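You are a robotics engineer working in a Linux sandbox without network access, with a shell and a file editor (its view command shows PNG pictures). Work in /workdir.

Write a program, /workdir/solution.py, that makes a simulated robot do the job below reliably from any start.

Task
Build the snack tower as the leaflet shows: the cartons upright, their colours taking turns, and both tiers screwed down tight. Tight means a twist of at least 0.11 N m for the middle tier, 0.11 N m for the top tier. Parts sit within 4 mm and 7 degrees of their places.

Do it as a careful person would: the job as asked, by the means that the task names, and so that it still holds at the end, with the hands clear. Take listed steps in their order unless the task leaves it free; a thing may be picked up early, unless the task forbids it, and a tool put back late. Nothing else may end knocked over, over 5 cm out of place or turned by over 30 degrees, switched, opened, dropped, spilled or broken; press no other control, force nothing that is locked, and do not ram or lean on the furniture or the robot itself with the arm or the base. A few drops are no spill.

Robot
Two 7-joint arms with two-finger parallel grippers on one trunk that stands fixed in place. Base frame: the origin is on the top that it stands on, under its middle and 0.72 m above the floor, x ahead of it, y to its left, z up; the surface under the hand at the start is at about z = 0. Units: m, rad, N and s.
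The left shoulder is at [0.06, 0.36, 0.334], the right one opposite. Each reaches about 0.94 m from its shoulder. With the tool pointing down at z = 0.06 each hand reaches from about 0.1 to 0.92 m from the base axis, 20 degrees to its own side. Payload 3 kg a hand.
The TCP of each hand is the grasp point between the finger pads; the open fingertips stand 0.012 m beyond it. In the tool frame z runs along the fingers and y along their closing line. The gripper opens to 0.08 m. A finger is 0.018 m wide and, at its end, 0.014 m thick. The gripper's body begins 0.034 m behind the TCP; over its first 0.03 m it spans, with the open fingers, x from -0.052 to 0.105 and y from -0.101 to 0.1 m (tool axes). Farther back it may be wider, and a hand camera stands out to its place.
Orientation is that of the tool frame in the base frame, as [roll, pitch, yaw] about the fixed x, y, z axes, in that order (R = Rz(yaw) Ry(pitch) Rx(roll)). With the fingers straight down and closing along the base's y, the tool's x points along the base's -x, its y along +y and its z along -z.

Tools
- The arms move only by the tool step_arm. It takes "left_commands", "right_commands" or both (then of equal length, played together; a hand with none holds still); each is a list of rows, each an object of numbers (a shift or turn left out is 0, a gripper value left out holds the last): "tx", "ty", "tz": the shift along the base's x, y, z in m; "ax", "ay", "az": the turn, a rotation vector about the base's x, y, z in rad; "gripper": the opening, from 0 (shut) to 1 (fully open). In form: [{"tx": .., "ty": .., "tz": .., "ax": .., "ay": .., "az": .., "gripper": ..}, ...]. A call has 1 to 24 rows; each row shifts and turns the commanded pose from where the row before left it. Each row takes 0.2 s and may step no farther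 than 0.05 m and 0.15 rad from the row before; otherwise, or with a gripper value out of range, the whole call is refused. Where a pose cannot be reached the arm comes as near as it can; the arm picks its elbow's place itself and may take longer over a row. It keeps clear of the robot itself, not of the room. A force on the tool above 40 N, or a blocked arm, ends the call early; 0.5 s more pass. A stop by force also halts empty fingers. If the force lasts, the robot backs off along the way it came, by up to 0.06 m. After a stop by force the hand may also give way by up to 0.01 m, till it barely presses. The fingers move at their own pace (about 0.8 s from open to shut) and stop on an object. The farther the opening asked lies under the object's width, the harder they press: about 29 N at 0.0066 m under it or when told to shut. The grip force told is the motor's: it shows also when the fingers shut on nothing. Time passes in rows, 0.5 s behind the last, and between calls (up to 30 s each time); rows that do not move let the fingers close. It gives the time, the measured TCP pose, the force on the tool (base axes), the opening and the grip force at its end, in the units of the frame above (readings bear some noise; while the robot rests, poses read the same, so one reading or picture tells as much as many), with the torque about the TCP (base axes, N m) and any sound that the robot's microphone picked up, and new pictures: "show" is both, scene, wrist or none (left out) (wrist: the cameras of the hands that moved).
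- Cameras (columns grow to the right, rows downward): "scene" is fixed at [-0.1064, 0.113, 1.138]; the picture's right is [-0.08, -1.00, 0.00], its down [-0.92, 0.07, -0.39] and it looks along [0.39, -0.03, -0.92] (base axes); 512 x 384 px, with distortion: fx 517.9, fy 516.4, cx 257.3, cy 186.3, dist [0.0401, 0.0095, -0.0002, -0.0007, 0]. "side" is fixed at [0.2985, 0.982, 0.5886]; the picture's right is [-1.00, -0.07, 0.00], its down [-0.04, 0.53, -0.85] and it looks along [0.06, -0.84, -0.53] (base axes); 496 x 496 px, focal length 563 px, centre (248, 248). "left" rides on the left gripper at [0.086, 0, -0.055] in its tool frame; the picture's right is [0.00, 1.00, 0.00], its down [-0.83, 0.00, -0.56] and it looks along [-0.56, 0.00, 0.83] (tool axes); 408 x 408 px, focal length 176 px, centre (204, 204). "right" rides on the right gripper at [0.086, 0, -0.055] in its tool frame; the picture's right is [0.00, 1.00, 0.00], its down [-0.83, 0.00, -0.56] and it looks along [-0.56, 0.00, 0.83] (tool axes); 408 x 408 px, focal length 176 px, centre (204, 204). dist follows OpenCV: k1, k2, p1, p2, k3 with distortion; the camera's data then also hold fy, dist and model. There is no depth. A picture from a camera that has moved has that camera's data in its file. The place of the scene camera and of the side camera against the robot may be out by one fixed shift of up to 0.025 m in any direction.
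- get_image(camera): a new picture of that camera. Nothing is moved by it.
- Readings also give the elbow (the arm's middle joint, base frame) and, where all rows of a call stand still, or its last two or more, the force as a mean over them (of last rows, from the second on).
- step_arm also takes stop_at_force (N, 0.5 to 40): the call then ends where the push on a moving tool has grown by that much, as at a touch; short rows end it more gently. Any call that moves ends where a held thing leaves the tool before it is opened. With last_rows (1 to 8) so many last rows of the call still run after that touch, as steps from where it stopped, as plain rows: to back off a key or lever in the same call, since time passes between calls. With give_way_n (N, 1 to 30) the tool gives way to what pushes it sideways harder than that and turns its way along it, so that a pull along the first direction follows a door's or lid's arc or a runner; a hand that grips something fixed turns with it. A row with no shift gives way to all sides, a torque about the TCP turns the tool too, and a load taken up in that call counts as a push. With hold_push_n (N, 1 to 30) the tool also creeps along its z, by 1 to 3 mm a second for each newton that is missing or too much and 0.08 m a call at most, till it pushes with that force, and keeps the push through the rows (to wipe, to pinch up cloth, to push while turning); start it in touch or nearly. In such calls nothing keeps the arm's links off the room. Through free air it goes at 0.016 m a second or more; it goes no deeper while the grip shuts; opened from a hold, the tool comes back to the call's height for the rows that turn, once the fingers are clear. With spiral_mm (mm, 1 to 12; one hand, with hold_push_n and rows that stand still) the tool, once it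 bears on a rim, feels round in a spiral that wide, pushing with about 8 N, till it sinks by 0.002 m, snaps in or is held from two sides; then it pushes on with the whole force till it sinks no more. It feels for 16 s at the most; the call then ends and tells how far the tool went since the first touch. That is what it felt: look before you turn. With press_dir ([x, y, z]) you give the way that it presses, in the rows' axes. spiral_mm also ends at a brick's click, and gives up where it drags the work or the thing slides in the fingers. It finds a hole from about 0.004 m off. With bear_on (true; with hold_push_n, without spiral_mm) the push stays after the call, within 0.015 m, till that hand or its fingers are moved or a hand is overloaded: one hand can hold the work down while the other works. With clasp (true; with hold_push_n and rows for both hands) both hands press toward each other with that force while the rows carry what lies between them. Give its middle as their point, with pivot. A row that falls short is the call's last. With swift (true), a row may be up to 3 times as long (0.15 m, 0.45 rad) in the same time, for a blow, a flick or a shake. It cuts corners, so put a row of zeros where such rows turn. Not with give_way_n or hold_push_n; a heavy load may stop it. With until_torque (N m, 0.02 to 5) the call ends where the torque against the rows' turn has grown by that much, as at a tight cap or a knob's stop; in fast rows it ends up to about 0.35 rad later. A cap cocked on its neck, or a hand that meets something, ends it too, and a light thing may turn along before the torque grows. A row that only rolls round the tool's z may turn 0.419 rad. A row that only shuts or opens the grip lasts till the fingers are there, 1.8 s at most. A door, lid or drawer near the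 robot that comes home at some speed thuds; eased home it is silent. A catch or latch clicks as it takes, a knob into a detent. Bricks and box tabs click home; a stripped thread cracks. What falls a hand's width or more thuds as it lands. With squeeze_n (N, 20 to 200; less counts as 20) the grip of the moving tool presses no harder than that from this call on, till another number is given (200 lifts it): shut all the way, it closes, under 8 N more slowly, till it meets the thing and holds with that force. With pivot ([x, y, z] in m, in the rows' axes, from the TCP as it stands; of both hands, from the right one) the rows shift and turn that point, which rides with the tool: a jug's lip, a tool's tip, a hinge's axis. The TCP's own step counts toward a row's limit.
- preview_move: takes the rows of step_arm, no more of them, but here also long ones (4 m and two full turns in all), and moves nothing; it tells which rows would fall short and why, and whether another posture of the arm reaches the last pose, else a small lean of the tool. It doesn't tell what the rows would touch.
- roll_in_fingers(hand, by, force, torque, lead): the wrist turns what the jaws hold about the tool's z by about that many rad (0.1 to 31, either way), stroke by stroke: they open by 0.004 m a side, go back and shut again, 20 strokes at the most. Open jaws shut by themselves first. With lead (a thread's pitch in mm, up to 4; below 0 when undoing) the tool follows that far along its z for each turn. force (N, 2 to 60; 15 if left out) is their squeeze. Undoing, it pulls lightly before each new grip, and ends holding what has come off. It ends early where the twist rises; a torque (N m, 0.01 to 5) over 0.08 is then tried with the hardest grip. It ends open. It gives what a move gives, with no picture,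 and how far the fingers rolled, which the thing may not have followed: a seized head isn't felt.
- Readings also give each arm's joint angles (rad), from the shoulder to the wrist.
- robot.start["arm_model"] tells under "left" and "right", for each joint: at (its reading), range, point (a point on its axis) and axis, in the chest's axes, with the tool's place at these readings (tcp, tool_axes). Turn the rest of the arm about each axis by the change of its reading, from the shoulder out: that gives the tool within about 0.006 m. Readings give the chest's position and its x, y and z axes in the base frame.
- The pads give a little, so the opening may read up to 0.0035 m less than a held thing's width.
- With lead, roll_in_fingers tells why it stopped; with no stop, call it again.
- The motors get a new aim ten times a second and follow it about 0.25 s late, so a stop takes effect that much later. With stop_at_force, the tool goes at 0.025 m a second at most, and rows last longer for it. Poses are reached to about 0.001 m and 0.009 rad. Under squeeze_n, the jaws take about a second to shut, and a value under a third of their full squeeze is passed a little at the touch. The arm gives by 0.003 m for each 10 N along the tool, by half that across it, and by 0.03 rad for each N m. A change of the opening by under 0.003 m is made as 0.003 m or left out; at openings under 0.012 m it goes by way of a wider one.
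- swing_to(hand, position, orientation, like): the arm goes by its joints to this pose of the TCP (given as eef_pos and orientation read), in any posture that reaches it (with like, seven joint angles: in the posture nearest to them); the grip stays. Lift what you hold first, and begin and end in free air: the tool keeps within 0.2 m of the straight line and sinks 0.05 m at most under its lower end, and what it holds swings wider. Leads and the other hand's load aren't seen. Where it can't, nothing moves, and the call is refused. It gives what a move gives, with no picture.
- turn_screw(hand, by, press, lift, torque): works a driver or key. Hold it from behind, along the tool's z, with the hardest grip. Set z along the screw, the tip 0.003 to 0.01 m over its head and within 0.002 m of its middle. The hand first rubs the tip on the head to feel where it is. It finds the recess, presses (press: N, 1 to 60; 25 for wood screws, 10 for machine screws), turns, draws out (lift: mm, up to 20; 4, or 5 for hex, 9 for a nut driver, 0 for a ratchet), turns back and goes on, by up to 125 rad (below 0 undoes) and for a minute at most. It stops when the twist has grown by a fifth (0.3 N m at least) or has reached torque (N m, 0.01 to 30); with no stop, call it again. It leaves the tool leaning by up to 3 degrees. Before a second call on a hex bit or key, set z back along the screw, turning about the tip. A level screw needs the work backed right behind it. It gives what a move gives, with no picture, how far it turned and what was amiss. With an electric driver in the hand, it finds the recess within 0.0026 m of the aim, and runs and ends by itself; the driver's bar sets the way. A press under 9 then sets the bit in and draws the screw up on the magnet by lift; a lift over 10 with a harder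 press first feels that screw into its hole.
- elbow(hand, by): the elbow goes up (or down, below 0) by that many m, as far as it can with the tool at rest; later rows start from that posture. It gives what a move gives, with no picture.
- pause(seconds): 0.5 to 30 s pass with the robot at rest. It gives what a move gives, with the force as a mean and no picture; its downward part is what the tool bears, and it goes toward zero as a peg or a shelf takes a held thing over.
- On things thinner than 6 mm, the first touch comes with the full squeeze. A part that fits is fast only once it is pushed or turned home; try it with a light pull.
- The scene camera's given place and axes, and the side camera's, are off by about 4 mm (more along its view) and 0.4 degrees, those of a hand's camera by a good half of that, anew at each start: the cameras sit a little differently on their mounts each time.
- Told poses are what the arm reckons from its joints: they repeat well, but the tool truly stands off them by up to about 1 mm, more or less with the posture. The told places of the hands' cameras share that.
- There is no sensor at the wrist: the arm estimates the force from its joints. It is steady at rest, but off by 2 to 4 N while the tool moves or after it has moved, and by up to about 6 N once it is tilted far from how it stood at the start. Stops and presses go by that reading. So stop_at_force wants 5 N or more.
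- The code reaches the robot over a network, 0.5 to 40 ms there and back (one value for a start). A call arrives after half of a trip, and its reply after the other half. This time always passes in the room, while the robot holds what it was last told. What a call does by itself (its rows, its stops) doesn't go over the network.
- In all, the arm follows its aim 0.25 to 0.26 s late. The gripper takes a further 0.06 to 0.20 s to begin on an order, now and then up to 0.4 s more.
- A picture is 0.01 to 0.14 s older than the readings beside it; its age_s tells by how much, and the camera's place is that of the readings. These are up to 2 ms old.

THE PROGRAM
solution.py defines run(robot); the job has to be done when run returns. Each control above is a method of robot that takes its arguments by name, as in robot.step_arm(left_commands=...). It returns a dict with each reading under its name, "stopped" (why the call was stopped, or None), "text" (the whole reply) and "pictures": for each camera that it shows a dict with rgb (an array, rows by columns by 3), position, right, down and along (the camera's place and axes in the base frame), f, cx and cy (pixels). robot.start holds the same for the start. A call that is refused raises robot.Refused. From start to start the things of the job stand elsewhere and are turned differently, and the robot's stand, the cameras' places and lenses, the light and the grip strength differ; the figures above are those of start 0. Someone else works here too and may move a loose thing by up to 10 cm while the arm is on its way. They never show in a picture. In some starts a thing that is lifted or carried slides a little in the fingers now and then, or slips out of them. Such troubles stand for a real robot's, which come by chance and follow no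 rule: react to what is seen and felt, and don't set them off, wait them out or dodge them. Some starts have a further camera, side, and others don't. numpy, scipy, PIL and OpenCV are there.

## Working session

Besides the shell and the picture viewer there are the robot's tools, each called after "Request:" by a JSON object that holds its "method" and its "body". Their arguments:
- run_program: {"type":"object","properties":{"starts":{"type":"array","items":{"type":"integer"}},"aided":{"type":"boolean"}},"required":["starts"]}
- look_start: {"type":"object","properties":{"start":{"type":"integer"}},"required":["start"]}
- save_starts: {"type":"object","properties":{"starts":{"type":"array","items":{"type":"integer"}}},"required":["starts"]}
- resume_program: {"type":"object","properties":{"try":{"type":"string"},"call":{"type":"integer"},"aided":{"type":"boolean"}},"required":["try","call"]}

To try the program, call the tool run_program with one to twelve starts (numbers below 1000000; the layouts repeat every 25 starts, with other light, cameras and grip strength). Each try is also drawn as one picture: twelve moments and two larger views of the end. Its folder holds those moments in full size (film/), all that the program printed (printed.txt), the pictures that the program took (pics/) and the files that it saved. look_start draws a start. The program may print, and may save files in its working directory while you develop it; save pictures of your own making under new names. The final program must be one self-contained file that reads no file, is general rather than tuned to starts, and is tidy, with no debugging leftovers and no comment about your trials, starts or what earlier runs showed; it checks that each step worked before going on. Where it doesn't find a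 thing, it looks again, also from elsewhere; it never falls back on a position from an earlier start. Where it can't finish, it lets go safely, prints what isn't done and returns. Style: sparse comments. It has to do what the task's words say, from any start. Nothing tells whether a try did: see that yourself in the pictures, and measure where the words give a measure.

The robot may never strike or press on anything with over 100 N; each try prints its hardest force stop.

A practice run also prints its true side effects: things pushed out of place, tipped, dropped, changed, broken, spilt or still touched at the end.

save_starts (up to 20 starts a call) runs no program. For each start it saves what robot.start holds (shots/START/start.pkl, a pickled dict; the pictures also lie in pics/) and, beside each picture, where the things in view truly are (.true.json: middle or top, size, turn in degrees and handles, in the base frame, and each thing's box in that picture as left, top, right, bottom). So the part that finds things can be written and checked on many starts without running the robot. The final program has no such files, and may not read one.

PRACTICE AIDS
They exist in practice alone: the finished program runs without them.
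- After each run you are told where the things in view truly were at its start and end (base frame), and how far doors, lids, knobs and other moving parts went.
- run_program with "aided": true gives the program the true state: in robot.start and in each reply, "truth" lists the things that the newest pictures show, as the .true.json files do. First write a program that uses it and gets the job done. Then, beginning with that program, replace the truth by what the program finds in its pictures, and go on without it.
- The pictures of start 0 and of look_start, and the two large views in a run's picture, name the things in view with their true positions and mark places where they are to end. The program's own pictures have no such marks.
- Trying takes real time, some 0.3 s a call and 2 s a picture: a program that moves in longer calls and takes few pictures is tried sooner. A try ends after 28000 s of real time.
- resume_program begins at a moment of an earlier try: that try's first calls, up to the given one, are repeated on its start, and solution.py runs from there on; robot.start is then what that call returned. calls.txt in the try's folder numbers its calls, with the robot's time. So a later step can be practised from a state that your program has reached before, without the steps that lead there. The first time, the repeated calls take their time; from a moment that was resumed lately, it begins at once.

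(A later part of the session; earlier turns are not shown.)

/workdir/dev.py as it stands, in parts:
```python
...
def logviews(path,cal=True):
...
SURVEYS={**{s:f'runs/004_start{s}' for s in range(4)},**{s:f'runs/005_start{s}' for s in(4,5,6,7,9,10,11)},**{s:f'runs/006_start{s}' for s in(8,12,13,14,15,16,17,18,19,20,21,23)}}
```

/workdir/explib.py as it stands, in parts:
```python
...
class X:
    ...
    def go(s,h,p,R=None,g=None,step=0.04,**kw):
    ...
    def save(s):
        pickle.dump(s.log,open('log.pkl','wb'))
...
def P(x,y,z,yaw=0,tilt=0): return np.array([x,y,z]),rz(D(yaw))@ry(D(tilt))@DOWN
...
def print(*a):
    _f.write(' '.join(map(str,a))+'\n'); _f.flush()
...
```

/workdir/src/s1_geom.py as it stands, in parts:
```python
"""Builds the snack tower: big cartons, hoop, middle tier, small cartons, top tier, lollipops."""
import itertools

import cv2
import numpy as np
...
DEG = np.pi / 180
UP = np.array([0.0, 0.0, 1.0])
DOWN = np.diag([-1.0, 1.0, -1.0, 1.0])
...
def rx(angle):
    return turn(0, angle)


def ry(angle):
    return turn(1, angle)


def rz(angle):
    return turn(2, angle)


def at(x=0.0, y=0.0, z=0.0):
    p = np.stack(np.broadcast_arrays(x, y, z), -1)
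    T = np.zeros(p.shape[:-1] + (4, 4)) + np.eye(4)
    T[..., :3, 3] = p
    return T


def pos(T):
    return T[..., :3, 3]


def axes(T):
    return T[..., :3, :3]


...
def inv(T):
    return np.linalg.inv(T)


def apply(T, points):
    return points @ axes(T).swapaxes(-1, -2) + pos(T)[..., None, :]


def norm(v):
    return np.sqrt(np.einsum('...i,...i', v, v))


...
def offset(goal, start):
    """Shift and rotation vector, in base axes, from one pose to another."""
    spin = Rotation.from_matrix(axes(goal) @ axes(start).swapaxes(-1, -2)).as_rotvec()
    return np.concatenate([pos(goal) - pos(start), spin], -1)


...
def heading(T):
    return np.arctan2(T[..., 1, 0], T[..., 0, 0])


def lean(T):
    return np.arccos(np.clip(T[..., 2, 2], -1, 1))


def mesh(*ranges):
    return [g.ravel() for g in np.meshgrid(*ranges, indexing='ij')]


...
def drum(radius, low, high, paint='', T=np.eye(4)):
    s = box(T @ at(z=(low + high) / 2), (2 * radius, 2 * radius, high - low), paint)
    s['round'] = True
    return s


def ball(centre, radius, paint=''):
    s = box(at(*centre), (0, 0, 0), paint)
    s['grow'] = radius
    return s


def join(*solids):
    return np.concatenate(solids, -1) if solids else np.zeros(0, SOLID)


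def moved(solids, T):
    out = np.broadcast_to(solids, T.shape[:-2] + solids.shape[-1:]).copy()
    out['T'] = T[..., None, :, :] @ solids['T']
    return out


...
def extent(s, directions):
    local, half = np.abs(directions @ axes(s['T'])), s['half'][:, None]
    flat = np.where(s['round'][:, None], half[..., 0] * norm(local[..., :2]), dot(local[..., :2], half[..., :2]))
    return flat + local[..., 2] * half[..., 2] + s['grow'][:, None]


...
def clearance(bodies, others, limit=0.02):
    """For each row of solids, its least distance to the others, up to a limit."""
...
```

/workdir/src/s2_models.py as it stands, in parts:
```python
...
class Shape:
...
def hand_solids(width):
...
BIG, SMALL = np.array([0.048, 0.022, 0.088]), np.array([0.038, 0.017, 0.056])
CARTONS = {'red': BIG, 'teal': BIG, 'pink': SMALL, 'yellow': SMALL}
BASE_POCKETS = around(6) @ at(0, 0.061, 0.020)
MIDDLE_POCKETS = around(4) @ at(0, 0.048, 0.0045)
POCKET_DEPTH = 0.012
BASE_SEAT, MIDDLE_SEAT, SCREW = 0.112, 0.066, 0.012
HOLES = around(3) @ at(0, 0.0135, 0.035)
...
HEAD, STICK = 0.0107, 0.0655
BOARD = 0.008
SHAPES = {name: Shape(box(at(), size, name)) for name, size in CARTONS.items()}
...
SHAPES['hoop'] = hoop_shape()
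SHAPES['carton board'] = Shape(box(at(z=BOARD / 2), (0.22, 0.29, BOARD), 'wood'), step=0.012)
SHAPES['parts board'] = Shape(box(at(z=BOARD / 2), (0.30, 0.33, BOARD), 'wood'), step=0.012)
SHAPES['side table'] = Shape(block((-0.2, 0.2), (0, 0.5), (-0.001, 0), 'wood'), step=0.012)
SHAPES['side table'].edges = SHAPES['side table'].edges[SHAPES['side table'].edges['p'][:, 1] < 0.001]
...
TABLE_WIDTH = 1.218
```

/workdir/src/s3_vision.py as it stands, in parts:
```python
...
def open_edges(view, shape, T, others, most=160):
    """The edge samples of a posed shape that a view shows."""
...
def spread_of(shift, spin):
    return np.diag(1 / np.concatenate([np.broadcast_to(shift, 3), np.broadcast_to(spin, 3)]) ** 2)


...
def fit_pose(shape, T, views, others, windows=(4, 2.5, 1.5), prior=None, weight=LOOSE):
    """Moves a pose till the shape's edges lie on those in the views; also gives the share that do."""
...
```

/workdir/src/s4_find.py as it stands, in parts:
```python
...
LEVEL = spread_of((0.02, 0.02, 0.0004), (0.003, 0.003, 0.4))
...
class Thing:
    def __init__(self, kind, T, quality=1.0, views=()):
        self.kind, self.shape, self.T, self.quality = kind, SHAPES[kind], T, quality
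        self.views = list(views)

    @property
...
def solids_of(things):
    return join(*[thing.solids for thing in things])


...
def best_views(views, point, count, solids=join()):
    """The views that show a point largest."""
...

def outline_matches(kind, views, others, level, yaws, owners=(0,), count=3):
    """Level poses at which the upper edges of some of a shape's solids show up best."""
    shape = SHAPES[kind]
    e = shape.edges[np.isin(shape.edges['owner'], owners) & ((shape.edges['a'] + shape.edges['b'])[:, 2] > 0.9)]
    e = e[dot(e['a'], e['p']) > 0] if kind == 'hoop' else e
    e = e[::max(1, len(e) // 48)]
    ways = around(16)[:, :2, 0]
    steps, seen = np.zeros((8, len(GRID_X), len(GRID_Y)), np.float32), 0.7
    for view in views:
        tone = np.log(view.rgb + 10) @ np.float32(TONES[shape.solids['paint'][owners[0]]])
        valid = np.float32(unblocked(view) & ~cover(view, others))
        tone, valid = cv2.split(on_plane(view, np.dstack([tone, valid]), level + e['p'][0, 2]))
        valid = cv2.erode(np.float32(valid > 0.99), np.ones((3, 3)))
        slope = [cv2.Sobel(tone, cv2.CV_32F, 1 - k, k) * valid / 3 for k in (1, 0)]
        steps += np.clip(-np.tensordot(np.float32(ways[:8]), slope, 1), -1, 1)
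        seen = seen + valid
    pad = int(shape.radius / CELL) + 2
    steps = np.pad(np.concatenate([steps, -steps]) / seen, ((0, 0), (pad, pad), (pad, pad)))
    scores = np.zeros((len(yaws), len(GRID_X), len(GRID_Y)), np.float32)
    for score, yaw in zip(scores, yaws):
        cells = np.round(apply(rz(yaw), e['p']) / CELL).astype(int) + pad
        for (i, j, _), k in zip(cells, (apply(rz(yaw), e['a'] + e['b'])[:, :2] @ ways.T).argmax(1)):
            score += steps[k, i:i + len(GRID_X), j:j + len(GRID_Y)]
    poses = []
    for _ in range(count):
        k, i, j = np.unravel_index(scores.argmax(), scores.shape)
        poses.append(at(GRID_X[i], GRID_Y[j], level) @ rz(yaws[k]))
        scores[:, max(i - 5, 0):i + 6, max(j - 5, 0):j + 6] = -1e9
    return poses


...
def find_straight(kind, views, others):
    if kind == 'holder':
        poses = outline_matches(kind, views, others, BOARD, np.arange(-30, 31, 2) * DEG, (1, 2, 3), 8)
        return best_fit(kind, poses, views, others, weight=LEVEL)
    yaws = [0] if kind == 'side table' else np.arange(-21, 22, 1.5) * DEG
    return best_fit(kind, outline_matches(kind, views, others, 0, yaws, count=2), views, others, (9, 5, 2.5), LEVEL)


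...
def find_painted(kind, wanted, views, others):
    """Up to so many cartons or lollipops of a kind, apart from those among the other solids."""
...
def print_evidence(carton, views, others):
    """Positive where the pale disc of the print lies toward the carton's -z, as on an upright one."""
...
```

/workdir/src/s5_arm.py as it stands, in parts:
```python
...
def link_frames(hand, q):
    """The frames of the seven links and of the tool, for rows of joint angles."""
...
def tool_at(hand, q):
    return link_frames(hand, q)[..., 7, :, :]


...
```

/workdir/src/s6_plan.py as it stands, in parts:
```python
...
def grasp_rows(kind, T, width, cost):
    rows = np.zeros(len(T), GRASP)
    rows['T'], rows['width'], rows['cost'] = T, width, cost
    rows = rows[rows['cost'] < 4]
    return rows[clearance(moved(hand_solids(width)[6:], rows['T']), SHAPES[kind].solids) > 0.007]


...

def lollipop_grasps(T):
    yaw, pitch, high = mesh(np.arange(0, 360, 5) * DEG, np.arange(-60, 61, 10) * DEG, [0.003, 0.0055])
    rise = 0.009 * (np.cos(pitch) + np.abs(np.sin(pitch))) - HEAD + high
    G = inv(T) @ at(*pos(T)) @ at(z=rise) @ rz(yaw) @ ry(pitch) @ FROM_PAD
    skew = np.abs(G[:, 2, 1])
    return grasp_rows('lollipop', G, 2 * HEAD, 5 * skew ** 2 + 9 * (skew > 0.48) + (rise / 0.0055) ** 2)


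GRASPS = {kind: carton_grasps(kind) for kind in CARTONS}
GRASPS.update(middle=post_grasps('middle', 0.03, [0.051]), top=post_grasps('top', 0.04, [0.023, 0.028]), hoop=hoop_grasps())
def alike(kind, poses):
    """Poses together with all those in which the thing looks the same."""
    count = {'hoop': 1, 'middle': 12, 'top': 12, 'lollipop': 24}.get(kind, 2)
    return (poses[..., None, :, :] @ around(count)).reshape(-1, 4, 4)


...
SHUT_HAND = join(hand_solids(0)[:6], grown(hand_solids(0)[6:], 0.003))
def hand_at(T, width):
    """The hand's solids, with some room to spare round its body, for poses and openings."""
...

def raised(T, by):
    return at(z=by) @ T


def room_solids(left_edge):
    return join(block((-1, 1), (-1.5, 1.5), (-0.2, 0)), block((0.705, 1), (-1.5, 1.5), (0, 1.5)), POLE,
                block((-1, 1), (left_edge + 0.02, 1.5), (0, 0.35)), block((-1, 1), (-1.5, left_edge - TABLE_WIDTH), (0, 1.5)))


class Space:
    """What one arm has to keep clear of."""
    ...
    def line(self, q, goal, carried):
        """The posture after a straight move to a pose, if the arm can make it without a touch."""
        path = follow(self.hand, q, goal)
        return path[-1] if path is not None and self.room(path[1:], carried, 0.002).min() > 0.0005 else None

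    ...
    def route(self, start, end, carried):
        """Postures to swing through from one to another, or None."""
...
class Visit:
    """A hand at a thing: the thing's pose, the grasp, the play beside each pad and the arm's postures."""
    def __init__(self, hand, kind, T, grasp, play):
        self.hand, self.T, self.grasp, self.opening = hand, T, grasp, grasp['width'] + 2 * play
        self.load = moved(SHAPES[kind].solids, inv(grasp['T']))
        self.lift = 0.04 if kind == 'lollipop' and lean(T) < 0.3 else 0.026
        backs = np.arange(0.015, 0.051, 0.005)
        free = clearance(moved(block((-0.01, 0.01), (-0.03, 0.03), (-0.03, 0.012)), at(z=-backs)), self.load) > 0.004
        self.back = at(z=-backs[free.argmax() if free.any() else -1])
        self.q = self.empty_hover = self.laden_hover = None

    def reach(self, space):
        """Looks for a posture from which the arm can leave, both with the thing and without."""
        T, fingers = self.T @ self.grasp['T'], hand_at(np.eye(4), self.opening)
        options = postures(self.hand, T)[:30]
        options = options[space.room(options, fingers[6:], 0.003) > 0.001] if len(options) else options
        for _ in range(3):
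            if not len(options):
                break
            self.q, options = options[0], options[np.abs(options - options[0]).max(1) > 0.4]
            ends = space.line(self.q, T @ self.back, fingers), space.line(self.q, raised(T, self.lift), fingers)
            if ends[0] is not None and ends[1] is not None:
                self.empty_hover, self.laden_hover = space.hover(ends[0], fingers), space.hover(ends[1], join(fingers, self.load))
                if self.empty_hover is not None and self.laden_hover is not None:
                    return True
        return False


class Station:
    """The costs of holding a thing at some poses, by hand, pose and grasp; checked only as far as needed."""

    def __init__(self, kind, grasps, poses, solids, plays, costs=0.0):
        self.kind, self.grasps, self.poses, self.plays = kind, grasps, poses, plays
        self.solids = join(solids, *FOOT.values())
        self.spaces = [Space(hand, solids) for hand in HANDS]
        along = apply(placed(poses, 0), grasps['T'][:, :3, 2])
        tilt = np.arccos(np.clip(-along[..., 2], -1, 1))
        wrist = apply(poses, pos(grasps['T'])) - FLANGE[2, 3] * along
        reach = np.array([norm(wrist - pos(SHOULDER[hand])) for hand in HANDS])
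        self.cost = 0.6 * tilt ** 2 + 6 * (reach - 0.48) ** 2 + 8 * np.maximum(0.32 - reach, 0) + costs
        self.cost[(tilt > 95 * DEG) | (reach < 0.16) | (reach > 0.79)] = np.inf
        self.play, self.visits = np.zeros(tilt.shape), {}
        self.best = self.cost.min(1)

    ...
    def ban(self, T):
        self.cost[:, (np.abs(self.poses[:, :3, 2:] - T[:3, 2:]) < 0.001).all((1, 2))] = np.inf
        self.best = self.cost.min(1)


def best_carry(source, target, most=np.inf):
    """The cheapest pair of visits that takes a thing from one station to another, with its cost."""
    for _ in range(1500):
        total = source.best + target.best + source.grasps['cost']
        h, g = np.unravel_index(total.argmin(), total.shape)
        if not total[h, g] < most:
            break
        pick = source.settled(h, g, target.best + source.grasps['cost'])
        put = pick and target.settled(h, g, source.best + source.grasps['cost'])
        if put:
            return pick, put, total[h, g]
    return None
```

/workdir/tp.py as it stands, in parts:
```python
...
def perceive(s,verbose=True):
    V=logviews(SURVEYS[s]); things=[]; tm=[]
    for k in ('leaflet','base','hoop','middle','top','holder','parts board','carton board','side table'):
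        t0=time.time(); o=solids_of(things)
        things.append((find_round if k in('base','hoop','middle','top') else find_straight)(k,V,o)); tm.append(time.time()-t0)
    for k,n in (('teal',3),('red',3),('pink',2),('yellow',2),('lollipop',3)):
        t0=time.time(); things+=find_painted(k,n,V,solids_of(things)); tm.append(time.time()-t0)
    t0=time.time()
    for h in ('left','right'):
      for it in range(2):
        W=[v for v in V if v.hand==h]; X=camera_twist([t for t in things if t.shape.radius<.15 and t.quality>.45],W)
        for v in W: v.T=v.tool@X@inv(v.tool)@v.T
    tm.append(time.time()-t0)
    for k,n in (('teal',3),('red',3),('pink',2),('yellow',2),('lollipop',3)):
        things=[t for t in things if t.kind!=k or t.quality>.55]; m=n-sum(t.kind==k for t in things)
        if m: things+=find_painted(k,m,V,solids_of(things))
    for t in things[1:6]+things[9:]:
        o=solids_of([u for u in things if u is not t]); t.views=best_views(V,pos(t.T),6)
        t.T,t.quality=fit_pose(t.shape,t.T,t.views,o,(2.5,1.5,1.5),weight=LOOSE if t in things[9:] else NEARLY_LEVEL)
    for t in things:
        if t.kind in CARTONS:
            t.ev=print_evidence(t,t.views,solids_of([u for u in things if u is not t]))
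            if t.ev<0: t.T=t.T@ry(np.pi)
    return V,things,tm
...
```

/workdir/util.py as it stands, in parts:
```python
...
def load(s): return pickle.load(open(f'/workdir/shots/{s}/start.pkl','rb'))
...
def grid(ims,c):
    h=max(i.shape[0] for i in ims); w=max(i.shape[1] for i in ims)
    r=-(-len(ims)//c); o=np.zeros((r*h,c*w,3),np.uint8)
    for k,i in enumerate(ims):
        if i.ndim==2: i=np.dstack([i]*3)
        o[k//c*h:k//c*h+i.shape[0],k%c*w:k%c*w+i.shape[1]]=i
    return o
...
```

```bash
cd /workdir && cat > src/s7_scene.py <<'E'


# ---------------------------------------------------------------- the scene and what to do next

COUNTS = {'base': 1, 'hoop': 1, 'middle': 1, 'top': 1, 'holder': 1, 'parts board': 1, 'carton board': 1,
          'side table': 1, 'leaflet': 1, 'teal': 3, 'red': 3, 'pink': 2, 'yellow': 2, 'lollipop': 3}
# The parts of a step, what carries them, their seats on it, and how far above a seat they enter and are let go.
Step = namedtuple('Step', 'kinds carrier seats entry release')
STEPS = (Step(('red', 'teal'), 'base', raised(BASE_POCKETS, BIG[2] / 2), POCKET_DEPTH, 0.0),
         Step(('hoop',), 'base', around(6) @ at(z=0.032) @ rz(np.pi), 0.076, 0.067),
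         Step(('middle',), 'base', at(z=[BASE_SEAT]), SCREW, 0.0045),
         Step(('pink', 'yellow'), 'middle', raised(MIDDLE_POCKETS, SMALL[2] / 2), POCKET_DEPTH, 0.0),
         Step(('top',), 'middle', at(z=[MIDDLE_SEAT]), SCREW, 0.0045),
         Step(('lollipop',), 'top', raised(HOLES, STICK - HOLE_DEPTH), HOLE_DEPTH, 0.007))
STEP_OF = {kind: step for step in STEPS for kind in step.kinds}
TIERS = ('middle', 'top')
PICK_PLAY, PUT_PLAY = (0.003, 0.008), (0.0025, 0.0045)
Move = namedtuple('Move', 'thing start end cost push', defaults=[False])


def level(T):
    return at(*pos(T)) @ rz(heading(T))


def merged(things):
    """One shape of several things, in the frame of the first."""
    shape, edges, count = Shape(things[0].shape.solids), [], 0
    for thing in things:
        T, e = inv(things[0].T) @ thing.T, thing.shape.edges.copy()
        e['p'], e['owner'] = apply(T, e['p']), e['owner'] + count
        for name in ('tangent', 'a', 'b'):
            e[name] = e[name] @ axes(T).T
        edges.append(e)
        count += len(thing.shape.solids)
    shape.solids, shape.edges = moved(solids_of(things), inv(things[0].T)), np.concatenate(edges)
    shape.radius = norm(shape.edges['p']).max() + HEAD
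    return shape


class Scene:
    def __init__(self):
        self.things, self.mishaps = [], []

    def of(self, *kinds):
        return [thing for thing in self.things if thing.kind in kinds]

    def tower(self):
        return self.of('base') + [thing for thing in self.things if thing.seat is not None]

    def loose(self, kinds=STEP_OF):
        return [thing for thing in self.of(*kinds) if thing.seat is None and not thing.doubted]

    def missing(self):
        counts = {kind: count - sum(not thing.doubted for thing in self.of(kind)) for kind, count in COUNTS.items()}
        return {kind: count for kind, count in counts.items() if count}

    def unseated(self, kind):
        return COUNTS[kind] - sum(thing.seat is not None for thing in self.of(kind))

    def step(self):
        return next((step for step in STEPS if any(map(self.unseated, step.kinds))), None)

    def solids(self, *without):
        return solids_of([thing for thing in self.things if thing not in without and not thing.doubted])

    def left_edge(self):
        if self.of('side table'):
            return self.of('side table')[0].T[1, 3]
        ys = [thing.T[1, 3] for thing in self.things]
        return (max(ys) + min(ys) + TABLE_WIDTH) / 2

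    def obstacles(self, *without):
        return join(room_solids(self.left_edge()), solids_of([thing for thing in self.things if thing not in without]))

    def ground(self, points):
        height = np.zeros(points.shape[:-1])
        for board in self.of('parts board', 'carton board'):
            local = np.abs((points - pos(board.T)) @ axes(board.T))
            height[(local < board.shape.solids['half'][0])[..., :2].all(-1)] = BOARD
        return height

    # Keeping up with the pictures

    def find_missing(self, views):
        if 'base' in self.missing() and len(self.tower()) > 1:
            self.find_tower(views, outline_matches('base', views, join(), 0, [0], count=1)[0] @ around(60))
        for kind, wanted in self.missing().items():
            if kind in CARTONS or kind == 'lollipop':
                found = find_painted(kind, wanted, views, self.solids())
            else:
                found = [(find_round if kind in STEP_OF or kind == 'base' else find_straight)(kind, views, self.solids())]
            for thing in found:
                if thing.quality > 0.45:
                    stale = sorted((old for old in self.of(kind) if old.doubted), key=lambda old: norm(pos(old.T - thing.T)))
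                    thing.tight = any(old.tight for old in stale)
                    self.things = [old for old in self.things if old not in stale[:1]] + [thing]
        for thing in self.loose():
            self.read_print(thing)
        for kind in STEP_OF:
            for thing in self.loose([kind]):
                self.try_seat(thing)

    def read_print(self, thing):
        if thing.kind in CARTONS:
            evidence = print_evidence(thing, thing.views, self.solids(thing)) + thing.right_way_up
            thing.T, thing.right_way_up = thing.T @ ry(np.pi * (evidence < 0)), min(abs(evidence), 0.15)

    def find_tower(self, views, guesses):
        tower = self.tower()
        shape, others = merged(tower), self.solids(*tower)
        views = best_views(views, pos(guesses[0]), 3)
        T = max((fit_pose(shape, T, views, others, (4, 2), weight=LEVEL) for T in guesses), key=lambda fit: fit[1])[0]
        T, quality = fit_pose(shape, T, views, others, weight=LEVEL)
        if quality > 0.45:
            self.shift_tower(level(T) @ inv(tower[0].T))
            for thing in tower:
                thing.doubted, thing.views = False, list(views)

    def shift_tower(self, by):
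        for thing in self.tower():
            thing.T = by @ thing.T

    def check(self, view, *without):
        """Doubts the things that a new view should show but doesn't."""
        for thing in self.things:
            if thing in without or thing.shape.radius > 0.15 or norm(pos(thing.T - view.T)) > 0.38:
                continue
            others = self.solids(thing)
            if len(open_edges(view, thing.shape, thing.T, others, 9999)['p']) > 0.2 * len(thing.shape.edges):
                quality = fit_pose(thing.shape, thing.T, [view], others, (4, 2), weight=spread_of(0.001, 0.03))[1]
                thing.doubted = quality < (0.55 if thing.doubted else 0.3)
                thing.views = thing.views[-5:] + [view] * (quality > 0.45)

    def refine(self, thing, view=None):
        """Fits a thing to its views, to the latest alone if it has shifted since the others."""
        def fit(views, windows):
            if thing in self.tower():
                height = sum(step.seats[0, 2, 3] for step in STEPS[2:STEPS.index(STEP_OF.get(thing.kind, STEPS[0])) + 1:2])
                return fit_pose(thing.shape, thing.T, views, others, windows, raised(thing.T, height - thing.T[2, 3]), LEVEL)
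            main = thing.solids[:1]
            gap = main['T'][0, 2, 3] - extent(main, UP[None, None])[0, 0] - self.ground(pos(thing.T)[None])[0]
            weight = spread_of((0.02, 0.02, 0.0005), 0.05) if abs(gap) < 0.0035 else spread_of(0.005, 0.1)
            return fit_pose(thing.shape, thing.T, views, others, windows, raised(thing.T, -gap * (abs(gap) < 0.0035)), weight)

        others = self.solids(thing)
        if view:
            T, quality = fit([view], (7, 4, 2.5, 1.5))
            thing.doubted = quality < 0.4
            if thing.doubted:
                return
            shifted = norm(offset(T, thing.T)[:3]) > 0.0025 or norm(offset(T, thing.T)[3:]) > 0.08
            thing.views = [old for old in thing.views if old is not view and not shifted][-3:] + [view]
            self.set_pose(thing, T)
        T, thing.quality = fit(thing.views, (2.5, 1.5, 1.5))
        self.set_pose(thing, T)

    def set_pose(self, thing, T):
        if thing in self.tower():
            self.shift_tower(level(T) @ inv(thing.T))
        else:
            thing.T = level(T) if thing.kind not in CARTONS and lean(T) < 2 * DEG else T

    # Seats

    def carrier(self, kind):
        return self.of(STEP_OF[kind].carrier)[0]

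    def free_seats(self, kind):
        """The seats that a kind of part may take next, by number."""
        step = STEP_OF[kind]
        if not any(thing.kind == step.carrier for thing in self.tower()):
            return {}
        taken = [thing for thing in self.of(*step.kinds) if thing.seat is not None]
        free = [k for k in range(len(step.seats)) if all(k != thing.seat for thing in taken)]
        if kind in CARTONS:
            free = [k for k in free if all((k - thing.seat) % 2 == (thing.kind != kind) for thing in taken)]
        if kind == 'hoop':
            free = [thing.seat for thing in self.of('red') if thing.seat is not None]
        return {k: self.carrier(kind).T @ step.seats[k] for k in free}

    def try_seat(self, thing):
        for k, seat in self.free_seats(thing.kind).items():
            error = inv(seat) @ thing.T
            turned = thing.kind in CARTONS and abs(error[1, 0]) > 0.11
            high = error[2, 3] - 0.005 * (thing.kind in TIERS)
            if norm(pos(error)[:2]) < (0.007 if thing.kind == 'lollipop' else 0.0045) and -0.008 < high < 0.004:
                if lean(error) < (10 if thing.kind == 'lollipop' else 6) * DEG and not turned:
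                    thing.seat, thing.T = k, seat @ rz(heading(error) * (thing.kind not in CARTONS))

    # Choosing a move

    def station(self, thing, grasps, poses, plays, costs=0.0, without=()):
        return Station(thing.kind, grasps, poses, self.obstacles(thing, *without), plays, costs, self.mishaps)

    def source(self, thing, T=None, without=()):
        T = thing.T if T is None else T
        if thing.kind == 'lollipop':
            return self.station(thing, lollipop_grasps(T), T[None], PICK_PLAY, without=without)
        return self.station(thing, GRASPS[thing.kind], alike(thing.kind, T), PICK_PLAY, without=without)

    def grasp_cost(self, thing, T=None, without=()):
        source = self.source(thing, T, without)
        move = best_move(thing, source, source, 6)
        return move.cost if move else np.inf

    def to_seat(self, thing, source):
        seats = np.array(list(self.free_seats(thing.kind).values())).reshape(-1, 4, 4)
        seats = seats[clearance(moved(thing.shape.solids, seats), self.solids(thing, *self.tower())) > 0.001]
        if STEP_OF[thing.kind] is not self.step() or not len(seats):
            return None
        G = source.grasps['T']
        # A part's foot has to show in the hand's camera, and a tier to turn about the tool's axis.
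        costs = 2 * np.maximum(G[:, 2, 0], 0) + np.where(G[:, 2, 0] > (0.1 if thing.kind == 'lollipop' else 0.6), np.inf, 0)
        if thing.kind in TIERS:
            costs = np.where(G[:, 2, 2] < -0.997, 0, np.inf)
        poses = alike(thing.kind, raised(seats, STEP_OF[thing.kind].release))
        return best_move(thing, source, self.station(thing, source.grasps, poses, PUT_PLAY, costs))

    def free_spots(self, thing, count=5):
        span = 0.05 if thing.kind == 'lollipop' else thing.shape.radius
        spots = np.stack(mesh(np.arange(0.22, 0.6, 0.02), self.left_edge() - np.arange(0.12, TABLE_WIDTH - 0.15, 0.02), [0]), 1)
        heights = self.ground(spots[:, None] + (span + 0.004) * around(12)[:, :3, 0])
        spots = (spots + heights[:, :1] * UP)[np.ptp(heights, axis=1) == 0]
        others = self.obstacles(thing, *self.of('parts board', 'carton board', 'side table'))[1:]
        room = clearance(moved(drum(span, 0, 0.12), at(*spots.T)), others, 0.09)
        radius = np.min([norm((spots - pos(T))[:, :2]) for T in SHOULDER.values()], 0)
        costs = 15 * (0.09 - room) + norm(spots - pos(thing.T)) + 10 * np.maximum(0.33 - radius, 0)
        costs[room < 0.005] = np.inf
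        for _ in range(count):
            if len(costs) and np.isfinite(costs.min()):
                yield spots[costs.argmin()], costs.min()
                costs[norm(spots - spots[costs.argmin()]) < 0.09] = np.inf

    def aside(self, thing, source):
        """A move to a free spot, if possible to one from which the thing can go to its seat."""
        if thing.kind in CARTONS:
            _, thick, tall = CARTONS[thing.kind]
            stances = [(at(z=tall / 2), 0), (at(z=thick / 2) @ rx(np.pi / 2), 3), (at(z=thick / 2) @ rx(-np.pi / 2), 3)]
        elif thing.kind == 'lollipop':
            stances = [(at(0.02, 0, HEAD) @ ry(82.2 * DEG) @ rz(np.arctan2(thing.T[2, 1], -thing.T[2, 0])), 0)]
        else:
            stances = [(np.eye(4), 0)]
        rests = [(at(*spot) @ yaw @ T, cost + extra) for spot, cost in self.free_spots(thing)
                 for yaw in around(12) for T, extra in stances]
        if not rests:
            return None
        poses, costs = map(np.array, zip(*rests))
        target, moves = self.station(thing, source.grasps, poses, PUT_PLAY, costs[:, None]), []
        while len(moves) < 6 and (move := best_move(thing, source, target)):
            if STEP_OF[thing.kind] is not self.step() or self.to_seat(thing, self.source(thing, move.end.T)):
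                return move
            moves.append(move)
            target.ban(move.end.T)
        return moves[0] if moves else None

    def push(self, thing):
        """A straight push with shut fingers to where the thing is easier to grasp."""
        moves, lengths = [], np.arange(1, 21) * 0.01
        for way in around(24):
            poses = at(*(lengths[:, None] * way[:3, 0]).T) @ thing.T
            free = np.cumprod(clearance(moved(thing.shape.solids[:1], raised(poses, 0.003)), self.obstacles(thing)) > -0.001)
            stops = [k for k in (2, 4, 7, 11, 15, 19) if free[k]]
            pushers = pusher_poses(thing, way, self.ground(pos(thing.T)[None])[0]) if stops else []
            source = len(pushers) and self.station(thing, pushers, thing.T[None], PUSH_PLAY)
            if not source or not best_move(thing, source, source):
                continue
            open_air = clearance(moved(ball((0, 0, 0.1), 0), at(*pos(poses[stops]).T)), source.solids, 0.1)
            costs = np.minimum([self.grasp_cost(thing, T) for T in poses[stops]], 12 - 60 * open_air) + 10 * lengths[stops]
            move = best_move(thing, source, self.station(thing, pushers, poses[stops], PUSH_PLAY, costs[:, None]))
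            if move and source.spaces[HANDS.index(move.end.hand)].line(move.start.q, move.end.tool, SHUT_HAND) is not None:
                moves.append(move._replace(push=True))
        return min(moves, key=lambda move: move.cost, default=None)

    def burden(self, thing):
        """How much of the other loose things lies or leans on this one."""
        others = [other for other in self.loose() if other is not thing]
        covered = clearance(moved(thing.shape.solids, raised(thing.T, np.array([0.01, 0.03]))), solids_of(others)).min() < -0.003
        slanted = [other for other in others if other.kind in CARTONS and np.abs(other.T[2, :3]).max() < 0.99]
        return 9 * covered + 2 * (clearance(thing.solids[None], solids_of(slanted))[0] < 0.003)

    def next_move(self):
        due = sorted(self.loose(self.step().kinds), key=self.burden)
        sources = {thing: self.source(thing) for thing in due}
        moves = [self.to_seat(thing, sources[thing]) for thing in due]
        best = min(filter(None, moves), default=None,
                   key=lambda move: move.cost + self.burden(move.thing) - 1.5 * (lean(move.thing.T) > 0.5))
        if best and best.cost + self.burden(best.thing) < 6.5:
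            return best
        for thing in due:
            if self.burden(thing) < 9 and np.isfinite(self.grasp_cost(thing)) and thing.times_set_aside < 2:
                if move := self.aside(thing, sources[thing]):
                    return move
        return best or next(filter(None, map(self.make_room, due)), None)

    def make_room(self, thing):
        """A move that frees a thing: of a neighbour if those are what is in the way, else a push."""
        hemmed_in = self.burden(thing) >= 9 or not np.isfinite(self.grasp_cost(thing))
        around_it = thing.solids if hemmed_in else solids_of(self.tower())
        near = {other: clearance(around_it[None], other.solids, 0.1)[0] for other in self.loose() if other is not thing}
        near = [other for other in sorted(near, key=near.get) if near[other] < 0.1 and other.times_set_aside < 3]
        if np.isfinite(self.grasp_cost(thing, without=near)):
            for other in sorted(near, key=lambda other: np.isinf(self.grasp_cost(thing, without=[other]))):
                if move := self.aside(other, self.source(other)):
                    return move
        return (self.push(thing) if hemmed_in else None) or self.aside(thing, self.source(thing))
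E
python - <<'E'
import re
s=open('/workdir/src/s6_plan.py').read()
s=s.replace('''GRASPS = {kind''','''def pusher_poses(thing, way, ground):
    """Shut fingers behind a thing, in the form of grasps."""
    leans = np.array([0, 20, -20, 40, -40]) * DEG
    yaw, pitch, roll, high, behind = mesh(np.arange(4) * np.pi / 2, leans, leans, [0.004, 0.0115], [0.014, 0.02, 0.028])
    T = at(*pos(thing.T)) @ way @ at(-extent(thing.solids[:1], way[None, None, :3, 0])[0, 0] - behind)
    T = T @ rz(yaw) @ ry(pitch) @ rx(roll) @ DOWN @ at(z=-0.008)
    corners = np.stack(mesh([-0.009, 0.009], [-0.0145, 0.0145], [0.012]), 1)
    T = raised(T, ground + high - apply(T, corners)[..., 2].min(1))
    touching = clearance(moved(hand_solids(0)[:6], T), thing.solids) < 0.003
    cost = 30 * behind + 60 * high + 0.5 * (np.abs(pitch) + np.abs(roll)) + 9 * touching
    return grasp_rows(thing.kind, inv(thing.T) @ T, -2 * PUSH_PLAY[0], cost)


PUSH_PLAY = (0.004,)
GRASPS = {kind''',1)
s=s.replace('''def raised(T, by):
    return at(z=by) @ T


''','')
s=s.replace("plays, costs=0.0):","plays, costs, mishaps):")
s=s.replace('''        self.cost[(tilt > 95''','''        for hand, tool in mishaps:
            away = norm(wrist - pos(tool @ inv(FLANGE))) + norm(apply(poses, pos(grasps['T'] @ MOUNT)) - pos(tool @ MOUNT))
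            self.cost[HANDS.index(hand)] += np.exp(-(away / 0.1) ** 2)
        self.cost[(tilt > 95''')
s=s.replace('''        self.load = moved(SHAPES[kind].solids, inv(grasp['T']))''','''        self.tool, self.load = T @ grasp['T'], moved(SHAPES[kind].solids, inv(grasp['T']))''')
s=s.replace("T, fingers = self.T @ self.grasp['T'], hand_at","T, fingers = self.tool, hand_at")
a=s.index('def best_carry')
s=s[:a]+'''class InHand:
    """Stands in for the station of a thing that is held already."""

    def __init__(self, hand, grasps):
        self.grasps, self.best = grasps, np.where(np.array(HANDS)[:, None] == hand, np.zeros(len(grasps)), np.inf)

    def settled(self, *_):
        return True


Move = namedtuple('Move', 'thing start end cost push', defaults=[False])


def best_move(thing, source, target, most=np.inf):
    """The cheapest pair of visits that takes a thing from one station to another."""
    for _ in range(1000):
        total = source.best + target.best + source.grasps['cost']
        h, g = np.unravel_index(total.argmin(), total.shape)
        if not total[h, g] < most:
            break
        start = source.settled(h, g, target.best + source.grasps['cost'])
        end = start and target.settled(h, g, source.best + source.grasps['cost'])
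        if end:
            return Move(thing, start, end, total[h, g])
    return None
'''
open('/workdir/src/s6_plan.py','w').write(s)
s=open('/workdir/src/s7_scene.py').read()
s=s.replace("Move = namedtuple('Move', 'thing start end cost push', defaults=[False])\n","")
s=s.replace('''def level(T):
    return at(*pos(T)) @ rz(heading(T))


''','')
open('/workdir/src/s7_scene.py','w').write(s)
s=open('/workdir/src/s1_geom.py').read()
s=s.replace("import itertools\n","import itertools\nfrom collections import namedtuple\n")
s=s.replace('''def mesh(''','''def raised(T, by):
    return at(z=by) @ T


def level(T):
    return at(*pos(T)) @ rz(heading(T))


def mesh(''')
open('/workdir/src/s1_geom.py','w').write(s)
s=open('/workdir/src/s2_models.py').read()
s=s.replace("POCKET_DEPTH = 0.012","POCKET_DEPTH, HOLE_DEPTH = 0.012, 0.020")
open('/workdir/src/s2_models.py','w').write(s)
s=open('/workdir/src/s4_find.py').read()
s=s.replace("        self.views = list(views)\n","        self.views, self.doubted, self.seat, self.tight = list(views), False, None, False\n        self.right_way_up, self.times_set_aside = 0.0, 0\n")
s=s.replace("def outline_matches(kind, views, others, level,","def outline_matches(kind, views, others, height,").replace("level + e['p'][0, 2]","height + e['p'][0, 2]").replace("GRID_Y[j], level)","GRID_Y[j], height)").replace("0, yaws, count=2)","0, yaws)")
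open('/workdir/src/s4_find.py','w').write(s)
s=open('/workdir/tp.py').read()
s=s.replace("('leaflet','base','hoop','middle','top','holder','parts board','carton board','side table'):","('base','hoop','middle','top','holder','parts board','carton board','side table','leaflet'):")
s=s.replace("    for k,n in (('teal',3),('red',3),('pink',2),('yellow',2),('lollipop',3)):\n        t0","    things=things[-1:]+things[:-1]\n    for k,n in (('teal',3),('red',3),('pink',2),('yellow',2),('lollipop',3)):\n        t0")
open('/workdir/tp.py','w').write(s)
E
cat > tk.py <<'E'
# kinematic dry run of the plan logic on saved worlds
from dev import *
def dry(s,verbose=False):
    S=Scene(); S.things=[Thing(k,T) for k,T in pickle.load(open(f'worlds/{s}.pkl','rb'))]
    S.things=[t for t in S.things if not(t.kind=='lollipop' and t.T[1,3]>.1)]
    for t in S.things:
        if t.kind in('base','middle','top','hoop') and lean(t.T)<3*DEG: t.T=level(t.T)
        if t.kind=='lollipop' and t.T[2,3]<.03: t.T[2,3]=S.ground(pos(t.T)[None])[0]+HEAD
    Q={h:PARKED for h in HANDS}; o=[]; T0=time.time(); sw=0
    for i in range(40):
        if not S.step() or not S.loose(S.step().kinds): o.append('DONE'); break
        t0=time.time(); m=S.next_move()
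        if not m: o.append('STUCK '+str([(t.kind,pos(t.T).round(2)) for t in S.loose(S.step().kinds)])); break
        t=m.thing; h=m.start.hand; Q[OTHER[h]]=PARKED
        r1=Space(h,S.obstacles()).route(Q[h],m.start.empty_hover,hand_at(np.eye(4),m.start.opening))
        r2=m.push or Space(h,S.obstacles(t)).route(m.start.laden_hover,m.end.laden_hover,join(hand_at(np.eye(4),m.start.opening),m.start.load))
        Q[h]=m.end.empty_hover
        p0=pos(t.T); t.T=m.end.T
        if t.T[2,3]>.06: t.T=raised(t.T,-STEP_OF[t.kind].release)
        S.try_seat(t)
        if m.push and t.kind=='lollipop': t.T[2,3]=S.ground(pos(t.T)[None])[0]+HEAD
        t.times_set_aside+=t.seat is None and not m.push
        tag=f"{h[0].upper()}{t.kind[:2]}{'' if t.seat is not None else 'PUSH%d'%(norm(pos(t.T)-p0)*100+.5) if m.push else '^' if lean(t.T)<.1 else '_'}{m.cost:.0f}" 
        if verbose or m.cost>4: tag+=f"({180-lean(m.start.tool)/DEG:.0f},{180-lean(m.end.tool)/DEG:.0f})"
        if r1 is None or r2 is None: tag+='NOROUTE'
        if time.time()-t0>5: tag+=f'[{time.time()-t0:.0f}s]'
        o.append(tag)
    print(s,f'{time.time()-T0:.0f}s',*o,flush=True); return S
if __name__=='__main__':
    for s in [int(a) for a in sys.argv[1:]]: dry(s)
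E
cat > tka.sh <<'E'
export OMP_NUM_THREADS=1; cd /workdir
python tk.py 0 1 2 3 4 5 6 7 8 9 10 11 > o1.txt 2>&1 &  python tk.py 12 13 14 15 16 17 18 19 20 21 23 > o2.txt 2>&1; wait; cat o1.txt o2.txt
E
export OMP_NUM_THREADS=1; python tp.py 12; timeout 550 bash tka.sh
```

```text
12 9s .79 .66 .86 .62 .76 .83 .81 .49 .45 edge 0.709 [ 1.5  0.3 -0.4] 1.3
[0.2 0.1 0.3 0.1 0.3 0.3 0.3 0.2 0.3 1.1 1.9 1.4 0.9 1.5 0.3]
0 6s Lre0 Lte0 Lre0 Rte0NOROUTE Lte^4NOROUTE Lte0 Rye^1 Lmi^1 Lmi^1 Lmi^1 STUCK [('red', array([0.54, 0.45, 0.02]))]
1 19s Lre0 Rte0 Rte0 Rre0 Rmi^2 Rmi^2 Rmi^2 STUCK [('teal', array([0.17, 0.07, 0.02])), ('red', array([0.49, 0.41, 0.02]))]
2 9s Rre1 Rre0 Rte0 Lre0 Lte0 Rmi^2 Rmi^2 Rmi^2 STUCK [('teal', array([0.49, 0.42, 0.02]))]
3 43s Lre0 Lte0 Lte0 Rre0 Lre0 Lte3 Rho0 Lmi0 Lye0 Lye0 Rpi1 Rpi_4(2,0) Lpi3 Rto0 LloPUSH53[15s] Llo2 RloPUSH52 Llo2 LloPUSH83NOROUTE LloPUSH33[15s] Rlo5(10,93) DONE
4 18s Lre1 Lre0 Lte0 Rte0NOROUTE Lre_4 Lre_3 Lpi^1 Lte_6(20,20) Lte^2 Lte0 Lre^1 Lre0 Rho0 Lmi0 Lpi0 Lpi1 RyePUSH33[6s] Rye3 STUCK [('yellow', array([0.33, 0.23, 0.02]))]
5 33s Lre0 Lte0 Rre0 Lte0 Rte0NOROUTE Lre^2 Lre1 Rho0 Lmi0 Rye0 Rye1 Lpi1 Lpi_5(10,10) Lpi^3 Lpi0 Rto0 Rlo1 Rlo3 LloPUSH34[25s] Llo2 DONE
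6 13s Lre0 Lte0 Lre0 Rre0 Lte_5(10,10) Lte2 Lte^4NOROUTE Lte0 Rho0 Lmi0NOROUTE Rpi0 Lpi_4(9,10)[6s] Rpi^2 Lpi0 Rye_5(21,20) Lye2 Rye3 Rto0 Rlo1 Rlo_5(20,34) Llo1 DONE
7 9s Lte0 Lre0 Lre2 Lre0 Rte_6(24,0) Rte5(20,70) Rye^0 Rmi^2 STUCK [('teal', array([0.29, 0.42, 0.02]))]
8 19s Lre0 Lre0 Rre0 Lte0 Lte0 Rte1NOROUTE Rho0 Lmi0 Lye0 Lye2 Lpi1 Lpi1 Rto0 Rlo2 LloPUSH53[6s] Llo2NOROUTE RloPUSH33 Rlo_2 Rlo3 DONE
9 21s Lte1 Lre0 Lre2 Lte0 Rte_7(10,10) Lte2 Lre^2 Lre0 Rho0 Rmi0 Lye0 Lye2 Lpi1 Lpi^2[6s] Lpi0 Rto0 Rlo1 Rlo6(20,70) RloPUSH123 Rlo2 DONE
10 12s Rte1 Lre0 Rte0 Lre0 Rte_4 Lte^2 Lte0 Lmi^2NOROUTE Rmi^1 Rmi^1 STUCK [('red', array([0.53, 0.28, 0.02]))]
11 22s Lre1 Lre0 Lre0 Rte0 Lte1 Lpi^3 Rte_7(10,10) Rte^3 Rte0 Rho0 Lmi0 Lpi0 Lpi0 Rye0 Lye1 Rto0 Rlo1 LloPUSH83NOROUTE[11s] Llo2NOROUTE RloPUSH164 Rlo2 DONE
12 32s Lte0 Lre0 Lte0 Rre0NOROUTE Lte0 Lre1 Rho0 Lmi0 Rpi0NOROUTE Rye1NOROUTE Lpi_7(61,30)NOROUTE[9s] Lpi3 Rye_5(10,10)NOROUTE Rye_4[5s] Rto^0 Rto^0 Rto^0 Rye^2 Rye0 Rto0 Llo3NOROUTE Llo_2 Rlo1 RloPUSH53 Llo1 DONE
13 9s Lte0 Rte0NOROUTE Lre0 Rte^5(25,90) Rte0 Rre_5(10,10) Lre3NOROUTE Lre^2 Lre0 Rho0 Lmi0 Lpi0 Rye0NOROUTE Lpi1 Lye_4(1,0) Lye2 Rto0 Llo2NOROUTE Rlo1 Llo_4 Rlo2 DONE
14 5s Lre1 Lre0 Lre0 Rte0 Lte0 Rte0 Rho0 Lmi0 Lpi0 Rye0 Rye0 Rpi1NOROUTE Rto0 Rlo1 Rlo1 Rlo5(10,91)NOROUTE DONE
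15 7s Lre0 Rte0 Lte0 Lte1 Lye^0 Lre^2 Lre1 STUCK [('red', array([0.48, 0.33, 0.01]))]
16 23s Lre0 Lre0 Lte0 Lre0 Lte0 Rte_4(1,0) Lte5(50,40) Rho0 Lmi0 Lpi1 Lpi1 Lye_4 Lye2 Rye_5(10,10) Lye3 Rto0 Llo_3NOROUTE Llo1 RloPUSH54(20,20)NOROUTE[5s] Rlo1 RloPUSH204(40,40)[11s] Llo2 DONE
17 18s Rte1 Rre0 Rte0 Rre0 Lte^3 Rte0 Rre_5(11,10) Lre3 Rho0 Rmi2 Lpi0 Lye0 Lpi_4(2,10) Rpi3 Lye^4 Lye0 Rto0 Rlo2 Rlo2 RloPUSH124(28,28)[6s] Rlo3 DONE
18 35s Lte0 Rre0 Rre0NOROUTE Rte_4(24,20) Lte^2 Rte0 Rte_4 Lte^2 Lte0 Lre_4(31,30) Lre_4 Lmi^2 Rmi^1 Rmi^1 Rto^1 Rto^1 Rto^1 Lre_4 Lre_4 Lre_4 Lre_4 Lre_4 Lre_4 Lre_4 Lre_4 Lre_4 Lre_4 Lre_4 Lre_4 Lre_4 Lre_4 Lre_4 Lre_4 Lre_4 Lre_4 Lre_4 Lre_4 Lre_4 Lre_4 Lre_4
19 28s Lre0 Lte0 Lre0 Lte0 Rte0 Lre1 Rho0 Lmi0 Rye0 Lpi1 Lye1 Lpi_4 Lpi_4 Lpi^2 Lpi0 Rto0 Rlo1 Llo2NOROUTE LloPUSH53NOROUTE[16s] Llo3 DONE
20 33s Rte1 Lre0 Lre0 Rte0 Lte0 Lye^1 Rre_6(20,20)NOROUTE Rre_4(10,10) Lmi^2 Lpi^1 Rre_5(10,10) Lre5(50,40)NOROUTE Rho0 Lmi0 Lye0 Lpi0 Lye0 Rpi1NOROUTE Rto0 Rlo2 Rlo2 LloPUSH33[26s] Llo2NOROUTE DONE
21 10s Lre0 Lte0 Lte2 Lre_4 Lre2 Rye^1 Lte^2 Lte0 Lye^1 Lmi^2NOROUTE STUCK [('red', array([0.15, 0.45, 0.02]))]
23 8s Lte0 Lre0 Lte0 Lre0 Rte0NOROUTE Lre_4 Lre^1 Lre0 Rho0 Lmi0 Rye0 Lpi0 Lye1 Lpi_5(11,10) Lpi6(50,40) Rto0 Rlo1 Llo2NOROUTE Llo6(10,65)NOROUTE DONE
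```

```bash
cd /workdir && cat > t2.py <<'E'
from dev import *
import dev, collections
print(tool_at('left',np.array([0,-.65,0,1.8,0,1.6,0])), pos(link_frames('left',np.array([0,-.65,0,1.8,0,1.6,0]))))
s=2
S=Scene(); S.things=[Thing(k,T) for k,T in pickle.load(open(f'worlds/{s}.pkl','rb'))]
t=min(S.loose(),key=lambda t:norm(pos(t.T)[:2]-(.49,.42)))
S.things=[u for u in S.things if u is t or u.kind not in('red','teal')]
src=S.source(t); print(S.grasp_cost(t)); print(list(S.free_spots(t)))
G=src.grasps
for g in range(len(G)):
    T=G['T'][g]
    if abs(T[1,1])>.9 and T[2,2]<-.1 and abs(T[0,3])<.004 and .03<T[2,3]<.037:
        r=[clearance(hand_at((P@T)[None],G['width'][g:g+1]+.006),src.solids)[0] for P in src.poses]
        r2=clearance(hand_at((at(.3,.55,.044)@T)[None],G['width'][g:g+1]+.006),room_solids(.8))[0]
        print(T[:3,2].round(2),T[:3,3].round(3),np.round(r,3),round(r2,3),[Visit('left',t.kind,P,G[g],.003).reach(src.spaces[0]) for P in src.poses])
t0=time.time(); print(S.aside(t,src),time.time()-t0,len(src.visits))
E
export OMP_NUM_THREADS=1; python t2.py
```

```text
[[-0.9243  0.      0.3817  0.4116]
 [ 0.      1.      0.      0.36  ]
 [-0.3817  0.     -0.9243  0.7099]
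 [ 0.      0.      0.      1.    ]] [[ 0.06    0.36    0.334 ]
 [ 0.06    0.36    0.334 ]
 [ 0.06    0.36    0.334 ]
 [-0.0656  0.36    0.6355]
 [ 0.2512  0.36    0.8677]
 [ 0.2512  0.36    0.8677]
 [ 0.3326  0.36    0.9012]
 [ 0.4116  0.36    0.7099]]
0.004769116284169269
[(array([0.5   , 0.3898, 0.    ]), np.float64(0.05481989155611198)), (array([0.58  , 0.3298, 0.    ]), np.float64(0.3688444231884214)), (array([0.4   , 0.2898, 0.008 ]), np.float64(0.4209976880761027)), (array([0.22  , 0.0098, 0.    ]), np.float64(1.6227560176717577)), (array([ 0.46  , -0.2102,  0.    ]), np.float64(1.7566644316268802))]
[ 0.98  0.   -0.17] [-0.003  0.     0.034] [-0.005 -0.038] -0.018 [False, False]
[ 0.94  0.   -0.34] [-0.003  0.     0.034] [-0.006 -0.038] -0.009 [False, False]
[ 0.87  0.   -0.5 ] [-0.003  0.     0.034] [-0.025 -0.038] 0.007 [False, False]
[ 0.77  0.   -0.64] [-0.002  0.     0.035] [-0.038 -0.038] 0.02 [False, False]
[ 0.64  0.   -0.77] [-0.002  0.     0.035] [-0.038 -0.038] 0.02 [False, False]
[ 0.5   0.   -0.87] [-0.001  0.     0.036] [-0.038 -0.038] 0.02 [False, False]
[ 0.34  0.   -0.94] [-0.001  0.     0.036] [-0.038 -0.038] 0.02 [False, False]
[ 0.17  0.   -0.98] [-0.001  0.     0.036] [-0.038 -0.038] 0.02 [False, False]
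[ 0.  0. -1.] [0.    0.    0.036] [-0.038 -0.038] 0.02 [False, False]
[-0.17  0.   -0.98] [0.001 0.    0.036] [-0.038 -0.038] 0.02 [False, False]
[-0.34  0.   -0.94] [0.001 0.    0.036] [-0.038 -0.038] 0.02 [False, False]
[-0.5   0.   -0.87] [0.001 0.    0.036] [-0.038 -0.038] 0.02 [False, False]
[-0.64  0.   -0.77] [0.002 0.    0.035] [-0.038 -0.038] 0.02 [False, False]
[-0.77  0.   -0.64] [0.002 0.    0.035] [-0.038 -0.038] 0.02 [False, False]
[-0.87  0.   -0.5 ] [0.003 0.    0.034] [-0.038 -0.025] 0.02 [False, False]
[-0.94  0.   -0.34] [0.003 0.    0.034] [-0.038 -0.022] 0.02 [False, False]
[-0.98  0.   -0.17] [0.003 0.    0.034] [-0.038 -0.022] 0.02 [False, False]
None 1.1903436183929443 61
```

```bash
cd /workdir && cat > t2.py <<'E'
from dev import *
ims=[]
for s in sorted(SURVEYS):
    V=logviews(SURVEYS[s]); v=[v for v in V if v.hand=='left'][3]
    im=cv2.resize(np.clip(v.rgb[:240],0,255).astype(np.uint8),None,fx=.55,fy=.55,interpolation=cv2.INTER_AREA); cv2.putText(im,f'{s}',(2,125),0,.45,(255,255,0)); ims.append(im)
save('a',grid(ims,6))
E
export OMP_NUM_THREADS=1; python t2.py
```

```text
(no output)
```

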